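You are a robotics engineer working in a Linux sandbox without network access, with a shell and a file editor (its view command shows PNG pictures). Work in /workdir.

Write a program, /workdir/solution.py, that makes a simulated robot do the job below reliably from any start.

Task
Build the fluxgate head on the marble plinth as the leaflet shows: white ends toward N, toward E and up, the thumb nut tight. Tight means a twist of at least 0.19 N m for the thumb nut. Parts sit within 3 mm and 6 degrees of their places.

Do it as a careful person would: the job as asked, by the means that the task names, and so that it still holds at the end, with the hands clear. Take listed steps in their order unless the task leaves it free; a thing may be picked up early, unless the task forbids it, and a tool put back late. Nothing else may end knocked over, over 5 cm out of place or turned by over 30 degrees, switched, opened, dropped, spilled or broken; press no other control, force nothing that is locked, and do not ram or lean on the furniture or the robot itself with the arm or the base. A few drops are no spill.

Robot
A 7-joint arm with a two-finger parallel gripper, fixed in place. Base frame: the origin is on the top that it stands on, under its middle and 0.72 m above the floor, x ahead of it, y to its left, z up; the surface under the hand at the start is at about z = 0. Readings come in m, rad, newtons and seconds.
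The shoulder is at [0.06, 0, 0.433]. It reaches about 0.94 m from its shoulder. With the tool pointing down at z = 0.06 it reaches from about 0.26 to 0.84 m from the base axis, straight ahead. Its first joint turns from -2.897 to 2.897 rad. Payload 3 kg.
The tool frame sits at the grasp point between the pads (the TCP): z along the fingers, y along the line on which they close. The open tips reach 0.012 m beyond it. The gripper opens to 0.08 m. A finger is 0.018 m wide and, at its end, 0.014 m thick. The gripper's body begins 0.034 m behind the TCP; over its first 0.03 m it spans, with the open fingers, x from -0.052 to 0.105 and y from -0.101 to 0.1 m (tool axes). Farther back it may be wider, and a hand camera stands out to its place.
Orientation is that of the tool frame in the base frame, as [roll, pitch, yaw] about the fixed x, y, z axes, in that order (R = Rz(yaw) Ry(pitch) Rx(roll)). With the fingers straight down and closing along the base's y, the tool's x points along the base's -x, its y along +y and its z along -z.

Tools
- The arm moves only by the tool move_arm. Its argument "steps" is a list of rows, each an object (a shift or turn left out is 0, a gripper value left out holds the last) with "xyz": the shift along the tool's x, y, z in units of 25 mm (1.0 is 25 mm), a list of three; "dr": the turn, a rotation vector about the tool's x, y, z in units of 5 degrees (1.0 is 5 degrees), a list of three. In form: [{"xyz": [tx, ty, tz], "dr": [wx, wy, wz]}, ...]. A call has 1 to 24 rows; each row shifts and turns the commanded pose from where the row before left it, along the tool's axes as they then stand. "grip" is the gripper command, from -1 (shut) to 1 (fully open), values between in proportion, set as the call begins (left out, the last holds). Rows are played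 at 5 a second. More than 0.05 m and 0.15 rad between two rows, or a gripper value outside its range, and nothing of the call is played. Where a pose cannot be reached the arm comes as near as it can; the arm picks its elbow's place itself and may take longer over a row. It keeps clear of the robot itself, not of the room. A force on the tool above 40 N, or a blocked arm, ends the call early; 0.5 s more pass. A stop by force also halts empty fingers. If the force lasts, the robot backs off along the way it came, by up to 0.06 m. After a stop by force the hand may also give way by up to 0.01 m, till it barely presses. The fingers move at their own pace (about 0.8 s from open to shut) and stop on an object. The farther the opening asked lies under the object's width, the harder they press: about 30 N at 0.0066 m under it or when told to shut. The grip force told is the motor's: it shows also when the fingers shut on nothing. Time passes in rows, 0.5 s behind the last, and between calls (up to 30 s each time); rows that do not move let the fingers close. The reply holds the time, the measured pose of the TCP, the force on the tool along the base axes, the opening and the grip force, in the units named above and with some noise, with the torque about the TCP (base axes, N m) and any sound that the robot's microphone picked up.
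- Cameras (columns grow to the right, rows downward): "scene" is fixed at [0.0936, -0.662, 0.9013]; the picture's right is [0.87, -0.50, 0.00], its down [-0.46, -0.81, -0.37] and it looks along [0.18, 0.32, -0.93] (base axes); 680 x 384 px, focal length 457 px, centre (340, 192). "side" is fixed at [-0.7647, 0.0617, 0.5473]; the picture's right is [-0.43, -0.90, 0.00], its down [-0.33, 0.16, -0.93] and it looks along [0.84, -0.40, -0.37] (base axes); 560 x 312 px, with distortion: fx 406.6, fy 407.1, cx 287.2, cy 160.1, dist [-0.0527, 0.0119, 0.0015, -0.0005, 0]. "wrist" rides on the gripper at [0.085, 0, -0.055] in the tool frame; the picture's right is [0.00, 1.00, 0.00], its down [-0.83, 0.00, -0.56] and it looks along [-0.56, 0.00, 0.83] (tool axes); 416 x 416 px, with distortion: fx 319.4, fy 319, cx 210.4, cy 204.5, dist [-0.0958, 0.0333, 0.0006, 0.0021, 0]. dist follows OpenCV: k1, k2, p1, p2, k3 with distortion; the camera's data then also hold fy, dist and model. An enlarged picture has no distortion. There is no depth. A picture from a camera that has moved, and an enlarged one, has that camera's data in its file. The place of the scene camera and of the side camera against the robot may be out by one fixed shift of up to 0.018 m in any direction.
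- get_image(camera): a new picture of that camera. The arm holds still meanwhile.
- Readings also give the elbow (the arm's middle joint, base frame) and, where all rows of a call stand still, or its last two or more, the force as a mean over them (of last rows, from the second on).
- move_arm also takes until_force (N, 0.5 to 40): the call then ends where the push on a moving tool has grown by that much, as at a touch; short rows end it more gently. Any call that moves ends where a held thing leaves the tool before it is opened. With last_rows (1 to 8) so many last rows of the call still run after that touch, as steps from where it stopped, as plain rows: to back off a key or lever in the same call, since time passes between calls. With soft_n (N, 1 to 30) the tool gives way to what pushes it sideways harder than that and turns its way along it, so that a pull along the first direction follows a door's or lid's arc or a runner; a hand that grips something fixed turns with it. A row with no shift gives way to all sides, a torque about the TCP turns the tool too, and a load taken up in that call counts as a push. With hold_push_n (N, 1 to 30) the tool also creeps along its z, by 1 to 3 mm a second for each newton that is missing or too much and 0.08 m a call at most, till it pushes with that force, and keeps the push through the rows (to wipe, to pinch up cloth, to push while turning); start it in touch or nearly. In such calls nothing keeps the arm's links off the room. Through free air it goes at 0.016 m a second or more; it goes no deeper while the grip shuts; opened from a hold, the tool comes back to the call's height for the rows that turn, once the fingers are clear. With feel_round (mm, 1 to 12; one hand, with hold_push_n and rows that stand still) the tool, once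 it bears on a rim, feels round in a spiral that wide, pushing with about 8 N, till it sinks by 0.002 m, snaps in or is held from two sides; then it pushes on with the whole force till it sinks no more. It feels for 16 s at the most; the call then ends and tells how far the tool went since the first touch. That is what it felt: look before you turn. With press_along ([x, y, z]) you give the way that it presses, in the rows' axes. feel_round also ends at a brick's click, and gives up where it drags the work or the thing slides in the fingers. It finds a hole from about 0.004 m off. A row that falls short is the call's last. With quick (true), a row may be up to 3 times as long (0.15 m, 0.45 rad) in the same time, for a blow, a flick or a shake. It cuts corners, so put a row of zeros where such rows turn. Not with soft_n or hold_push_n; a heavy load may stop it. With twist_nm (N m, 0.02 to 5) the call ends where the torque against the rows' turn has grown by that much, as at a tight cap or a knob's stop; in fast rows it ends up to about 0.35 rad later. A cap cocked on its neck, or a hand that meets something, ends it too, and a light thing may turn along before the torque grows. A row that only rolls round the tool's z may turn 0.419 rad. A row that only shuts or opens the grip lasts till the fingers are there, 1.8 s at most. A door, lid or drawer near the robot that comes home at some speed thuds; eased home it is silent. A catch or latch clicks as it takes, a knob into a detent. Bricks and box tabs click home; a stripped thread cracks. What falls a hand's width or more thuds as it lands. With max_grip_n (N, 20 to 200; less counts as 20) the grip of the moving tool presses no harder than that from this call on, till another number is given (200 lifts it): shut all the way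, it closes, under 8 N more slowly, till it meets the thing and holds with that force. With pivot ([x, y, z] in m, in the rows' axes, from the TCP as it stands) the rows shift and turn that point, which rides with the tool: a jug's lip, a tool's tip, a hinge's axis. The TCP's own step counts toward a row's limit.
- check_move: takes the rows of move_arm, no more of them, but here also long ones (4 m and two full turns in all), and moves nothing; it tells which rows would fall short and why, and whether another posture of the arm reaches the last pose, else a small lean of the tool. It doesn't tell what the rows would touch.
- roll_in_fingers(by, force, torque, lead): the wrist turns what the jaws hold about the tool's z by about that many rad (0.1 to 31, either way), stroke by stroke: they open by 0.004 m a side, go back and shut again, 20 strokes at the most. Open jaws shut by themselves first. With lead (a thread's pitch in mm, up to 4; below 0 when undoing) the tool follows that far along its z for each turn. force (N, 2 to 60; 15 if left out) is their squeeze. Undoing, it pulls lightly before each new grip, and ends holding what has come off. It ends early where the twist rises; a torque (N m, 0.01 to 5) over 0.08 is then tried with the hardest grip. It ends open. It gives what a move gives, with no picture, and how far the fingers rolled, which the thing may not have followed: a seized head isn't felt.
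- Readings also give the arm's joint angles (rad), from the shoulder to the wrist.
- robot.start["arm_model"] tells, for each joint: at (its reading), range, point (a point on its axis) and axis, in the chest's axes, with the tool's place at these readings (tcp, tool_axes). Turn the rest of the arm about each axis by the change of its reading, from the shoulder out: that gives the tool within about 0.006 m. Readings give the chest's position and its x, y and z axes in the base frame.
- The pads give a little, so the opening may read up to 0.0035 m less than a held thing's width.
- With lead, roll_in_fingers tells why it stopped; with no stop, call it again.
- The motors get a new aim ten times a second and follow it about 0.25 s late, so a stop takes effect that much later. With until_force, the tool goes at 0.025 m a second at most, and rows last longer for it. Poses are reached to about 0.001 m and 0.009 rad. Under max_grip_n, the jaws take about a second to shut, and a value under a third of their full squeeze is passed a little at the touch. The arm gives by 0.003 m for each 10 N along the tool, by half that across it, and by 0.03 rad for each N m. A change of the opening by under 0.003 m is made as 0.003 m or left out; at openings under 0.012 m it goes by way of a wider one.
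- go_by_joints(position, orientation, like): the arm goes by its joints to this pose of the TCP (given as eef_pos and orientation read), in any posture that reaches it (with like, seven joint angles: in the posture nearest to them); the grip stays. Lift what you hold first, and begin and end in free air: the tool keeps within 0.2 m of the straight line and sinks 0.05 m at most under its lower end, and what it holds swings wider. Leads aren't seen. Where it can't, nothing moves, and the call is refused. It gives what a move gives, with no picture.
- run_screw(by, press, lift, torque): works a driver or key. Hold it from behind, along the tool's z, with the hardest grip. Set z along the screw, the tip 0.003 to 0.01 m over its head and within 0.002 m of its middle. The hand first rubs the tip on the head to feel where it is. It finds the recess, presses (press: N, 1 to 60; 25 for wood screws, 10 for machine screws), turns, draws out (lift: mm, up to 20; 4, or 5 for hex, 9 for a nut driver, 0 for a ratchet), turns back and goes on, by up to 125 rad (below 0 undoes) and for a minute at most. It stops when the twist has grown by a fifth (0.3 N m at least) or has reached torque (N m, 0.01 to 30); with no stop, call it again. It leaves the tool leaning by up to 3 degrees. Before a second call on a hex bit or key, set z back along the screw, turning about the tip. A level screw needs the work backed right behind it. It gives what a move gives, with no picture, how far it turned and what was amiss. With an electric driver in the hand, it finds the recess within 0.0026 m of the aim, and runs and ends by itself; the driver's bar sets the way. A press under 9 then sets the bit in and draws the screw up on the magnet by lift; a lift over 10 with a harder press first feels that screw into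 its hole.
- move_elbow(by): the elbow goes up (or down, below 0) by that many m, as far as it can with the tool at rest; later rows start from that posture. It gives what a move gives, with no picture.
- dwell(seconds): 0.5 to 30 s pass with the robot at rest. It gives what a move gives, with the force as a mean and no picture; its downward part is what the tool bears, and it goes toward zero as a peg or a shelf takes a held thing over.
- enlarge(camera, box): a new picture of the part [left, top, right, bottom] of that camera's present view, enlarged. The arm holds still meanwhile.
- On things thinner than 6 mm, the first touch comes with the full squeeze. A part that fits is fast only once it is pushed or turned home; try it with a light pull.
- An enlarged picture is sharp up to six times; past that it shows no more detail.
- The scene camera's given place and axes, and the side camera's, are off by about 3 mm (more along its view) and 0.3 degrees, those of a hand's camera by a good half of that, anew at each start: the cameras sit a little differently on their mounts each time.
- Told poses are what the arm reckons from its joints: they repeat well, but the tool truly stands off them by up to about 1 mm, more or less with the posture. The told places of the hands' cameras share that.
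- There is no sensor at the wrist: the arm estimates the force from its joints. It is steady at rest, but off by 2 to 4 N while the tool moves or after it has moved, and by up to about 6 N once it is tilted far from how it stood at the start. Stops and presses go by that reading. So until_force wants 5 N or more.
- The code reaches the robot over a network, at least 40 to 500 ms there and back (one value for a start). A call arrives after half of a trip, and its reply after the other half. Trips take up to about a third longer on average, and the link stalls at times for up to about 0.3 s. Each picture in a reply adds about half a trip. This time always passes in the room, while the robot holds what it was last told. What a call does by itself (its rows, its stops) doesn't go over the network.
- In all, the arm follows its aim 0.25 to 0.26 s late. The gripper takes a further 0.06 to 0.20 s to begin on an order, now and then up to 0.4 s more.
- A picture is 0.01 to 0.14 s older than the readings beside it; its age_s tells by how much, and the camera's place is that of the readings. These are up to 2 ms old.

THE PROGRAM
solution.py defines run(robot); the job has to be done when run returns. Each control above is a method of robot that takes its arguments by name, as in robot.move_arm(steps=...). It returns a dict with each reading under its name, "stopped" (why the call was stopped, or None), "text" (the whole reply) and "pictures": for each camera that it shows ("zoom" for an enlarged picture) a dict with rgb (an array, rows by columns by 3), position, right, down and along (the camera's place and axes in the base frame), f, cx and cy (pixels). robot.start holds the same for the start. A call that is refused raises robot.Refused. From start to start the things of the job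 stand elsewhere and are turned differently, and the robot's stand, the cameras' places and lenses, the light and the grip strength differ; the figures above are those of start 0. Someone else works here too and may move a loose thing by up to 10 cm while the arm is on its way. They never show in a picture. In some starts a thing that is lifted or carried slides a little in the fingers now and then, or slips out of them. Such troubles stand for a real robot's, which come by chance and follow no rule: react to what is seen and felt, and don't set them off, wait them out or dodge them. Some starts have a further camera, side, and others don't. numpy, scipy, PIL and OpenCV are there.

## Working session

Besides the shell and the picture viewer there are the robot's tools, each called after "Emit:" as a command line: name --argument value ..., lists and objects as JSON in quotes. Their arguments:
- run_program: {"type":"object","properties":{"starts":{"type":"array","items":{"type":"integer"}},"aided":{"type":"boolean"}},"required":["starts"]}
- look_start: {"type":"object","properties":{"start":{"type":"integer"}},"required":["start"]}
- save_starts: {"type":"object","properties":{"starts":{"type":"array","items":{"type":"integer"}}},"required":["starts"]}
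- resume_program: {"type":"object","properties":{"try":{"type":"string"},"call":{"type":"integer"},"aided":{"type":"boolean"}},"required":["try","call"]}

Start 0 reads:
t: 0.0
eef_pos: [0.0213, -0.4628, 0.3142]
orientation: [-3.141, 0.0, 3.14]
contact_force: [0.0, 0.0, 0.0]
ft_torque: [0.0, 0.0, 0.0]
grip_width: 0.0802
finger_force: 0.1
joint angles: [-1.63, -0.07, -0.024, 2.487, -0.002, 0.724, -1.651]
elbow: [0.0539, -0.0599, 0.754]
chest position: [0.0002, 0.0001, 0.4331]
chest axes: [[1.0, -0.0003, 0.0], [0.0003, 1.0, 0.0], [0.0, 0.0, 1.0]]
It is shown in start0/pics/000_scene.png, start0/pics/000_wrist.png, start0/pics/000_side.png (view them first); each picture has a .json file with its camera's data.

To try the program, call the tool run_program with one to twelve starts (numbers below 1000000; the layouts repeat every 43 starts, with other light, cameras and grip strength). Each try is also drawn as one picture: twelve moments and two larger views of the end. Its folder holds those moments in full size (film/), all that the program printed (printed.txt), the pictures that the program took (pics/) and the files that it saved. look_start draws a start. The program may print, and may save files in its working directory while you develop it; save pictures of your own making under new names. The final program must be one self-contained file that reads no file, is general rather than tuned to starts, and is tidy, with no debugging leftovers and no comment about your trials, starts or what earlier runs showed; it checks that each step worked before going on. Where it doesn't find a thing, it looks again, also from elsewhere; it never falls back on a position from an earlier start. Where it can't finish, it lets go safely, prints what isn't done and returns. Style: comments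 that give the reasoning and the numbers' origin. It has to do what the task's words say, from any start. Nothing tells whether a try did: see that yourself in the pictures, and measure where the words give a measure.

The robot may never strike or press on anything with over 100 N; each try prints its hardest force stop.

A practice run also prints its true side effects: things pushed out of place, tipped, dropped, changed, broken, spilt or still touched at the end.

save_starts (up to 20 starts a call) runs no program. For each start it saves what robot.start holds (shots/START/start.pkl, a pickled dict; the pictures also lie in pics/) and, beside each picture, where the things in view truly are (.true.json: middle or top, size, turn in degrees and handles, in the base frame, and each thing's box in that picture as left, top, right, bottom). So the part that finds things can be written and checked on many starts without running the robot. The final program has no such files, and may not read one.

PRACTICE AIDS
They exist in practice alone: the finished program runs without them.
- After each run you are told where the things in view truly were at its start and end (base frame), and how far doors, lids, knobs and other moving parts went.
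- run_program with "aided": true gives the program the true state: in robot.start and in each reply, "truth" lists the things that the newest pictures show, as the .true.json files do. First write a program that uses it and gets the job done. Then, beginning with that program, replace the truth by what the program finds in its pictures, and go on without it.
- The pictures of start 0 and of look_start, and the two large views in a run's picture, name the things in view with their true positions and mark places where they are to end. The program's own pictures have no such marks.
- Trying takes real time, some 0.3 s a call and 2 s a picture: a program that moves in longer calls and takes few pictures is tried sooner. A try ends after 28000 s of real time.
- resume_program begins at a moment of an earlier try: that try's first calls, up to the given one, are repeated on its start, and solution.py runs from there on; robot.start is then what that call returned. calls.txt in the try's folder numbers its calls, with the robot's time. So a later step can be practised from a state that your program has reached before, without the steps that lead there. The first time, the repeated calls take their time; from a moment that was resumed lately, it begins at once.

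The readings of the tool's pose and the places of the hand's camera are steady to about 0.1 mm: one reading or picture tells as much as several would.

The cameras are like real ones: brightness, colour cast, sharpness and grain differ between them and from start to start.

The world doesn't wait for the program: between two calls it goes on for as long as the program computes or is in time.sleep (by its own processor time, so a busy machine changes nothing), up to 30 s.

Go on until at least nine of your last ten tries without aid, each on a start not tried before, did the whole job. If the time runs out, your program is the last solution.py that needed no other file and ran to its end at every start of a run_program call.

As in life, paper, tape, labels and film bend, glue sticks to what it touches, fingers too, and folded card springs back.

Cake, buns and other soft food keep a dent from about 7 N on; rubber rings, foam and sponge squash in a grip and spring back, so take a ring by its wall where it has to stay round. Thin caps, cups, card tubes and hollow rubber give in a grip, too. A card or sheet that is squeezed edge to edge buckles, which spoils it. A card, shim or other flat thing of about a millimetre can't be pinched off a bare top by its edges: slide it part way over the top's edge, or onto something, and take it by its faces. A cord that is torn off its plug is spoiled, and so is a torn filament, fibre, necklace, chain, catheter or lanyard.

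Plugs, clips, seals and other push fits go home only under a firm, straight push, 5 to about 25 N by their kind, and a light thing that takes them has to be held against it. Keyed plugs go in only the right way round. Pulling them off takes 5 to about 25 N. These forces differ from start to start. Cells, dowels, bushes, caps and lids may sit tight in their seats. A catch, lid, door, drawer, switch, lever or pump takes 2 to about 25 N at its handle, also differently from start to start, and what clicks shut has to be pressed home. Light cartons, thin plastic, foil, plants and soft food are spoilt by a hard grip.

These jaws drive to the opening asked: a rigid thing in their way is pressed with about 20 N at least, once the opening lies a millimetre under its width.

```bash
cd /workdir; ls -laR . | head -50; for f in start0/pics/*.json; do echo $f; cat $f; echo; done; nproc; python3 --version
```

```text
.:
total 16
drwxr-xr-x  4 agent agent 4096 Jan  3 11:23 .
drwxr-xr-x 22 root  root  4096 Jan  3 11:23 ..
drwxr-xr-x  2 agent agent 4096 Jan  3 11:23 pics
drwxr-xr-x  3 agent agent 4096 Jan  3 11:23 start0

./pics:
total 8
drwxr-xr-x 2 agent agent 4096 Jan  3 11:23 .
drwxr-xr-x 4 agent agent 4096 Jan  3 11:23 ..

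./start0:
total 12
drwxr-xr-x 3 agent agent 4096 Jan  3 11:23 .
drwxr-xr-x 4 agent agent 4096 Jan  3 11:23 ..
drwxr-xr-x 2 agent agent 4096 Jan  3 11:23 pics

./start0/pics:
total 876
drwxr-xr-x 2 agent agent   4096 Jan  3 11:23 .
drwxr-xr-x 3 agent agent   4096 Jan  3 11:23 ..
-rw-r--r-- 1 agent agent    198 Jan  1  1970 000_scene.json
-rw-r--r-- 1 agent agent 392687 Jan  1  1970 000_scene.png
-rw-r--r-- 1 agent agent    276 Jan  1  1970 000_side.json
-rw-r--r-- 1 agent agent 241767 Jan  1  1970 000_side.png
-rw-r--r-- 1 agent agent    276 Jan  1  1970 000_wrist.json
-rw-r--r-- 1 agent agent 237198 Jan  1  1970 000_wrist.png
start0/pics/000_scene.json
{"position": [0.0936, -0.662, 0.9013], "right": [0.8667, -0.4989, 0.0], "down": [-0.4639, -0.8059, -0.3679], "along": [0.1835, 0.3188, -0.9299], "f": 457.4, "cx": 340.0, "cy": 192.0, "age_s": 0.021}
start0/pics/000_side.json
{"position": [-0.7647, 0.0617, 0.5473], "right": [-0.4293, -0.9032, 0.0], "down": [-0.3317, 0.1577, -0.9301], "along": [0.84, -0.3993, -0.3673], "f": 406.6, "cx": 287.2, "cy": 160.1, "fy": 407.1, "dist": [-0.0527, 0.0119, 0.0015, -0.0005, 0], "model": "radial", "age_s": 0.04}
start0/pics/000_wrist.json
{"position": [-0.0644, -0.4637, 0.369], "right": [0.0023, 1.0, -0.0001], "down": [0.8268, -0.0019, 0.5624], "along": [0.5624, -0.0015, -0.8268], "f": 319.4, "cx": 210.4, "cy": 204.5, "fy": 319.0, "dist": [-0.0958, 0.0333, 0.0006, 0.0021, 0], "model": "radial", "age_s": 0.052}
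2
Python 3.13.15
```

View /workdir/start0/pics/000_scene.png

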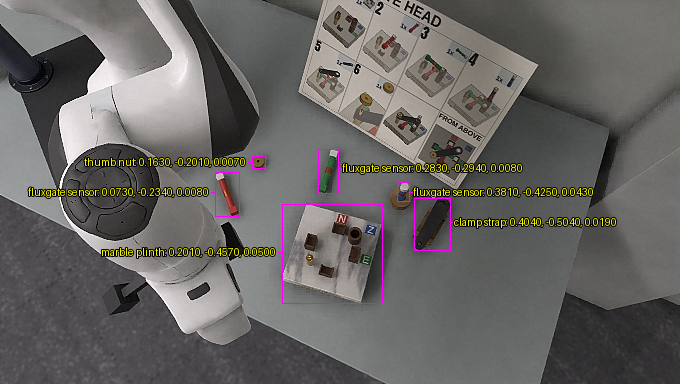

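View /workdir/start0/pics/000_wrist.png

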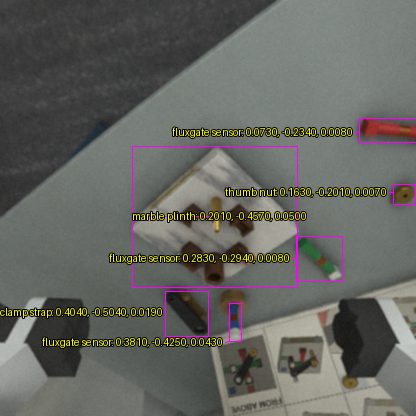

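View /workdir/start0/pics/000_side.png

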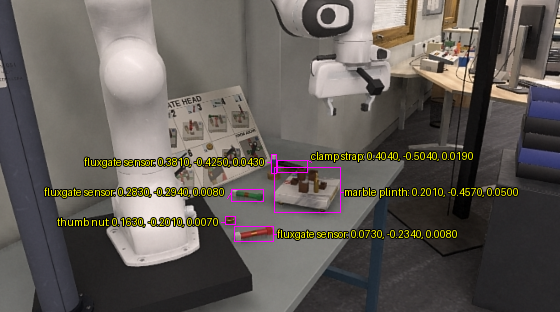

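```bash
cd /workdir; cat > solution.py <<'E'
import numpy as np
from PIL import Image
def run(robot):
    print({k:v for k,v in robot.start.items() if k not in('pictures',)})
    for i,b in enumerate([[290,0,550,195],[300,0,420,70],[380,0,500,90],[430,40,550,130],[295,35,395,115],[340,55,440,145],[410,100,510,190],[270,195,400,310],[380,170,470,260],[205,140,350,225]]):
        r=robot.enlarge(camera='scene',box=b)
        p=r['pictures']['zoom']
        print(i,p['rgb'].shape,{k:v for k,v in p.items() if k!='rgb'})
    print(r['text'])
E
```

```text
(no output)
```

Emit:
run_program --starts '[0]' --aided true

```text
start 0: the program ran to its end; ended at 3 s after 10 calls; force stops 0; side effects: none; picture: runs/001_start0/film.png
truly, at the start (base frame, m): marble plinth middle [0.201, -0.457, 0.05], turned -46.0 degrees; fluxgate sensor middle [0.073, -0.234, 0.008], turned 84.0 degrees; fluxgate sensor middle [0.283, -0.294, 0.008], turned 44.0 degrees; fluxgate sensor middle [0.381, -0.425, 0.043], turned -34.0 degrees; clamp strap middle [0.404, -0.504, 0.019], turned 27.0 degrees; thumb nut middle [0.163, -0.201, 0.007], turned 93.0 degrees
truly, at the end (base frame, m): marble plinth middle [0.201, -0.457, 0.05], turned -46.0 degrees; fluxgate sensor middle [0.073, -0.234, 0.008], turned 84.0 degrees; fluxgate sensor middle [0.283, -0.294, 0.008], turned 44.0 degrees; fluxgate sensor middle [0.381, -0.425, 0.043], turned -34.0 degrees; clamp strap middle [0.404, -0.504, 0.019], turned 27.0 degrees; thumb nut middle [0.163, -0.201, 0.007], turned 93.0 degrees
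67, -0.4989,  0.    ]), 'down': array([-0.4639, -0.8059, -0.3679]), 'along': array([ 0.1835,  0.3188, -0.9299]), 'f': 900.8, 'cx': 182.5, 'cy': 378.1, 'age_s': 0.031}
1 (384, 680, 3) {'position': array([ 0.0936, -0.662 ,  0.9013]), 'right': array([ 0.8667, -0.4989,  0.    ]), 'down': array([-0.4639, -0.8059, -0.3679]), 'along': array([ 0.1835,  0.3188, -0.9299]), 'f': 2509.4, 'cx': 230.3, 'cy': 1053.3, 'age_s': 0.047}
2 (384, 680, 3) {'position': array([ 0.0936, -0.662 ,  0.9013]), 'right': array([ 0.8667, -0.4989,  0.    ]), 'down': array([-0.4639, -0.8059, -0.3679]), 'along': array([ 0.1835,  0.3188, -0.9299]), 'f': 1951.7, 'cx': -86.7, 'cy': 819.2, 'age_s': 0.04}
3 (384, 680, 3) {'position': array([ 0.0936, -0.662 ,  0.9013]), 'right': array([ 0.8667, -0.4989,  0.    ]), 'down': array([-0.4639, -0.8059, -0.3679]), 'along': array([ 0.1835,  0.3188, -0.9299]), 'f': 1951.7, 'cx': -300.0, 'cy': 648.5, 'age_s': 0.023}
4 (384, 680, 3) {'position': array([ 0.0936, -0.662 ,  0.9013]), 'right': array([ 0.8667, -0.4989,  0.    ]), 'down': array([-0.4639, -0.8059, -0.3679]), 'along': array([ 0.1835,  0.3188, -0.9299]), 'f': 2195.7, 'cx': 316.0, 'cy': 753.6, 'age_s': 0.039}
5 (384, 680, 3) {'position': array([ 0.0936, -0.662 ,  0.9013]), 'right': array([ 0.8667, -0.4989,  0.    ]), 'down': array([-0.4639, -0.8059, -0.3679]), 'along': array([ 0.1835,  0.3188, -0.9299]), 'f': 1951.7, 'cx': 126.7, 'cy': 584.5, 'age_s': 0.043}
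6 (384, 680, 3) {'position': array([ 0.0936, -0.662 ,  0.9013]), 'right': array([ 0.8667, -0.4989,  0.    ]), 'down': array([-0.4639, -0.8059, -0.3679]), 'along': array([ 0.1835,  0.3188, -0.9299]), 'f': 1951.7, 'cx': -172.0, 'cy': 392.5, 'age_s': 0.046}
7 (384, 680, 3) {'position': array([ 0.0936, -0.662 ,  0.9013]), 'right': array([ 0.8667, -0.4989,  0.    ]), 'down': array([-0.4639, -0.8059, -0.3679]), 'along': array([ 0.1835,  0.3188, -0.9299]), 'f': 1527.4, 'cx': 356.7, 'cy': -10.0, 'age_s': 0.029}
8 (384, 680, 3) {'position': array([ 0.0936, -0.662 ,  0.9013]), 'right': array([ 0.8667, -0.4989,  0.    ]), 'down': array([-0.4639, -0.8059, -0.3679]), 'along': array([ 0.1835,  0.3188, -0.9299]), 'f': 1951.7, 'cx': -22.7, 'cy': 93.9, 'age_s': 0.022}
9 (384, 680, 3) {'position': array([ 0.0936, -0.662 ,  0.9013]), 'right': array([ 0.8667, -0.4989,  0.    ]), 'down': array([-0.4639, -0.8059, -0.3679]), 'along': array([ 0.1835,  0.3188, -0.9299]), 'f': 2066.5, 'cx': 622.4, 'cy': 234.9, 'age_s': 0.048}
4.52 times; it has an f, cx and cy of its own
```

Emit:
save_starts --starts '[0,1,2,3,4,5,6,7,8,9,10,11,12,13,14,15,16,17,18,19]'

```text
shots/0: start.pkl, pics/000_scene.true.json, pics/000_wrist.true.json, pics/000_side.true.json
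shots/1: start.pkl, pics/000_scene.true.json, pics/000_wrist.true.json, pics/000_side.true.json
shots/2: start.pkl, pics/000_scene.true.json, pics/000_wrist.true.json, pics/000_side.true.json
shots/3: start.pkl, pics/000_scene.true.json, pics/000_wrist.true.json, pics/000_side.true.json
shots/4: start.pkl, pics/000_scene.true.json, pics/000_wrist.true.json, pics/000_side.true.json
shots/5: start.pkl, pics/000_scene.true.json, pics/000_wrist.true.json, pics/000_side.true.json
shots/6: start.pkl, pics/000_scene.true.json, pics/000_wrist.true.json, pics/000_side.true.json
shots/7: start.pkl, pics/000_scene.true.json, pics/000_wrist.true.json, pics/000_side.true.json
shots/8: start.pkl, pics/000_scene.true.json, pics/000_wrist.true.json, pics/000_side.true.json
shots/9: start.pkl, pics/000_scene.true.json, pics/000_wrist.true.json, pics/000_side.true.json
shots/10: start.pkl, pics/000_scene.true.json, pics/000_wrist.true.json, pics/000_side.true.json
shots/11: start.pkl, pics/000_scene.true.json, pics/000_wrist.true.json, pics/000_side.true.json
shots/12: start.pkl, pics/000_scene.true.json, pics/000_wrist.true.json, pics/000_side.true.json
shots/13: start.pkl, pics/000_scene.true.json, pics/000_wrist.true.json, pics/000_side.true.json
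shots/14: start.pkl, pics/000_scene.true.json, pics/000_wrist.true.json, pics/000_side.true.json
shots/15: start.pkl, pics/000_scene.true.json, pics/000_wrist.true.json, pics/000_side.true.json
shots/16: start.pkl, pics/000_scene.true.json, pics/000_wrist.true.json, pics/000_side.true.json
shots/17: start.pkl, pics/000_scene.true.json, pics/000_wrist.true.json, pics/000_side.true.json
shots/18: start.pkl, pics/000_scene.true.json, pics/000_wrist.true.json, pics/000_side.true.json
shots/19: start.pkl, pics/000_scene.true.json, pics/000_wrist.true.json, pics/000_side.true.json
```

```bash
cd /workdir; ls -R runs | head -60; head -c 6000 runs/001_start0/printed.txt; cat shots/0/pics/000_scene.true.json
```

```text
runs:
001_start0

runs/001_start0:
calls.txt
film
film.png
pics
printed.txt
solution.py

runs/001_start0/film:
00_0s.png
01_0s.png
02_0s.png
03_0s.png
04_0s.png
05_0s.png
06_3s.png
07_3s.png
08_3s.png
09_3s.png
10_3s.png
11_3s.png

runs/001_start0/pics:
000_scene.json
000_scene.png
000_side.json
000_side.png
000_wrist.json
000_wrist.png
001_zoom.json
001_zoom.png
002_zoom.json
002_zoom.png
003_zoom.json
003_zoom.png
004_zoom.json
004_zoom.png
005_zoom.json
005_zoom.png
006_zoom.json
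006_zoom.png
007_zoom.json
007_zoom.png
008_zoom.json
008_zoom.png
009_zoom.json
009_zoom.png
010_zoom.json
010_zoom.png
{'stopped': None, 'text': 't: 0.0\neef_pos: [0.0213, -0.4628, 0.3142]\norientation: [-3.141, 0.0, 3.14]\ncontact_force: [0.0, 0.0, 0.0]\nft_torque: [0.0, 0.0, 0.0]\ngrip_width: 0.0802\nfinger_force: 0.1\njoint angles: [-1.63, -0.07, -0.024, 2.487, -0.002, 0.724, -1.651]\nelbow: [0.0539, -0.0599, 0.754]\nchest position: [0.0002, 0.0001, 0.4331]\nchest axes: [[1.0, -0.0003, 0.0], [0.0003, 1.0, 0.0], [0.0, 0.0, 1.0]]', 't': 0.0, 'eef_pos': [0.0213, -0.4628, 0.3142], 'orientation': [-3.141, 0.0, 3.14], 'contact_force': [0.0, 0.0, 0.0], 'ft_torque': [0.0, 0.0, 0.0], 'grip_width': 0.0802, 'finger_force': 0.1, 'joint angles': [-1.63, -0.07, -0.024, 2.487, -0.002, 0.724, -1.651], 'elbow': [0.0539, -0.0599, 0.754], 'chest position': [0.0002, 0.0001, 0.4331], 'chest axes': [[1.0, -0.0003, 0.0], [0.0003, 1.0, 0.0], [0.0, 0.0, 1.0]], 'truth': [{'name': 'marble plinth', 'centre': [0.201, -0.457, 0.05], 'size': [0.156, 0.156, 0.099], 'yaw': -46.0, 'tilt': 0, 'foot_top_z': [0.0, 0.099]}, {'name': 'fluxgate sensor', 'centre': [0.073, -0.234, 0.008], 'size': [0.096, 0.016, 0.016], 'yaw': 84.0, 'tilt': 0, 'foot_top_z': [0.0, 0.016]}, {'name': 'fluxgate sensor', 'centre': [0.283, -0.294, 0.008], 'size': [0.096, 0.016, 0.016], 'yaw': 44.0, 'tilt': 0, 'foot_top_z': [0.0, 0.016]}, {'name': 'fluxgate sensor', 'centre': [0.381, -0.425, 0.043], 'size': [0.016, 0.016, 0.076], 'yaw': -34.0, 'tilt': 0, 'foot_top_z': [0.005, 0.081]}, {'name': 'clamp strap', 'centre': [0.404, -0.504, 0.019], 'size': [0.122, 0.03, 0.009], 'yaw': 27.0, 'tilt': 0, 'foot_top_z': [0.014, 0.023]}, {'name': 'thumb nut', 'centre': [0.163, -0.201, 0.007], 'size': [0.026, 0.026, 0.013], 'yaw': 93.0, 'tilt':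 0, 'foot_top_z': [0.0, 0.013]}], 'arm_model': {'at': [-1.63066, -0.07016, -0.02374, 2.48727, -0.00227, 0.72414, -1.65161], 'range': [[-2.86234, 2.86234], [-1.72788, 1.72788], [-2.86234, 2.86234], [0.10472, 3.03687], [-2.86234, 2.86234], [-0.57596, 3.12414], [-3.64774, 2.07694]], 'point': [[0.06, 0.0, 0.0], [0.06, 0.0, 0.0], [0.0613, 0.0221, 0.3153], [0.0545, -0.0599, 0.321], [0.0285, -0.3751, 0.0881], [0.0285, -0.3751, 0.0881], [0.0213, -0.4628, -0.0188]], 'axis': [[0.0, 0.0, 1.0], [0.9982, -0.0599, 0.0], [0.0042, 0.07, 0.9975], [0.9965, -0.0834, 0.0017], [-0.054, -0.6605, -0.7489], [0.9967, -0.0817, 0.0002], [0.0002, -0.0002, -1.0]], 'slides': [False, False, False, False, False, False, False], 'tcp': [0.0213, -0.4628, -0.1188], 'tool_axes': [[-1.0, 0.0011, -0.0002], [0.0011, 1.0, -0.0002], [0.0002, -0.0002, -1.0]]}}
0 (384, 680, 3) {'position': array([ 0.0936, -0.662 ,  0.9013]), 'right': array([ 0.8667, -0.4989,  0.    ]), 'down': array([-0.4639, -0.8059, -0.3679]), 'along': array([ 0.1835,  0.3188, -0.9299]), 'f': 900.8, 'cx': 182.5, 'cy': 378.1, 'age_s': 0.031}
1 (384, 680, 3) {'position': array([ 0.0936, -0.662 ,  0.9013]), 'right': array([ 0.8667, -0.4989,  0.    ]), 'down': array([-0.4639, -0.8059, -0.3679]), 'along': array([ 0.1835,  0.3188, -0.9299]), 'f': 2509.4, 'cx': 230.3, 'cy': 1053.3, 'age_s': 0.047}
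2 (384, 680, 3) {'position': array([ 0.0936, -0.662 ,  0.9013]), 'right': array([ 0.8667, -0.4989,  0.    ]), 'down': array([-0.4639, -0.8059, -0.3679]), 'along': array([ 0.1835,  0.3188, -0.9299]), 'f': 1951.7, 'cx': -86.7, 'cy': 819.2, 'age_s': 0.04}
3 (384, 680, 3) {'position': array([ 0.0936, -0.662 ,  0.9013]), 'right': array([ 0.8667, -0.4989,  0.    ]), 'down': array([-0.4639, -0.8059, -0.3679]), 'along': array([ 0.1835,  0.3188, -0.9299]), 'f': 1951.7, 'cx': -300.0, 'cy': 648.5, 'age_s': 0.023}
4 (384, 680, 3) {'position': array([ 0.0936, -0.662 ,  0.9013]), 'right': array([ 0.8667, -0.4989,  0.    ]), 'down': array([-0.4639, -0.8059, -0.3679]), 'along': array([ 0.1835,  0.3188, -0.9299]), 'f': 2195.7, 'cx': 316.0, 'cy': 753.6, 'age_s': 0.039}
5 (384, 680, 3) {'position': array([ 0.0936, -0.662 ,  0.9013]), 'right': array([ 0.8667, -0.4989,  0.    ]), 'down': array([-0.4639, -0.8059, -0.3679]), 'along': array([ 0.1835,  0.3188, -0.9299]), 'f': 1951.7, 'cx': 126.7, 'cy': 584.5, 'age_s': 0.043}
6 (384, 680, 3) {'position': array([ 0.0936, -0.662 ,  0.9013]), 'right': array([ 0.8667, -0.4989,  0.    ]), 'down': array([-0.4639, -0.8059, -0.3679]), 'along': array([ 0.1835,  0.3188, -0.9299]), 'f': 1951.7, 'cx': -172.0, 'cy': 392.5, 'age_s': 0.046}
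7 (384, 680, 3) {'position': array([ 0.0936, -0.662 ,  0.9013]), 'right': array([ 0.8667, -0.4989,  0.    ]), 'down': array([-0.4639, -0.8059, -0.3679]), 'along': array([ 0.1835,  0.3188, -0.9299]), 'f': 1527.4, 'cx': 356.7, 'cy': -10.0, 'age_s': 0.029}
8 (384, 680, 3) {'position': array([ 0.0936, -0.662 ,  0.9013]), 'right': array([ 0.8667, -0.4989,  0.    ]), 'down': array([-0.4639, -0.8059, -0.3679]), 'along': array([ 0.1835,  0.3188, -0.9299]), 'f': 1951.7, 'cx': -22.7, 'cy': 93.9, 'age_s': 0.022}
9 (384, 680, 3) {'position': array([ 0.0936, -0.662 ,  0.9013]), 'right': array([ 0.8667, -0.4989,  0.    ]), 'down': array([-0.4639, -0.8059, -0.3679]), 'along': array([ 0.1835,  0.3188, -0.9299]), 'f': 2066.5, 'cx': 622.4, 'cy': 234.9, 'age_s': 0.048}
4.52 times; it has an f, cx and cy of its own
{"time_s": 0.0, "things": [{"name": "marble plinth", "centre": [0.201, -0.457, 0.05], "size": [0.156, 0.156, 0.099], "yaw": -46.0, "tilt": 0, "foot_top_z": [0.0, 0.099], "box": [282, 204, 382, 303]}, {"name": "fluxgate sensor", "centre": [0.073, -0.234, 0.008], "size": [0.096, 0.016, 0.016], "yaw": 84.0, "tilt": 0, "foot_top_z": [0.0, 0.016], "box": [215, 172, 239, 216]}, {"name": "fluxgate sensor", "centre": [0.283, -0.294, 0.008], "size": [0.096, 0.016, 0.016], "yaw": 44.0, "tilt": 0, "foot_top_z": [0.0, 0.016], "box": [318, 149, 338, 193]}, {"name": "fluxgate sensor", "centre": [0.381, -0.425, 0.043], "size": [0.016, 0.016, 0.076], "yaw": -34.0, "tilt": 0, "foot_top_z": [0.005, 0.081], "box": [397, 182, 409, 201]}, {"name": "clamp strap", "centre": [0.404, -0.504, 0.019], "size": [0.122, 0.03, 0.009], "yaw": 27.0, "tilt": 0, "foot_top_z": [0.014, 0.023], "box": [414, 198, 450, 250]}, {"name": "thumb nut", "centre": [0.163, -0.201, 0.007], "size": [0.026, 0.026, 0.013], "yaw":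 93.0, "tilt": 0, "foot_top_z": [0.0, 0.013], "box": [252, 156, 265, 168]}]}
```

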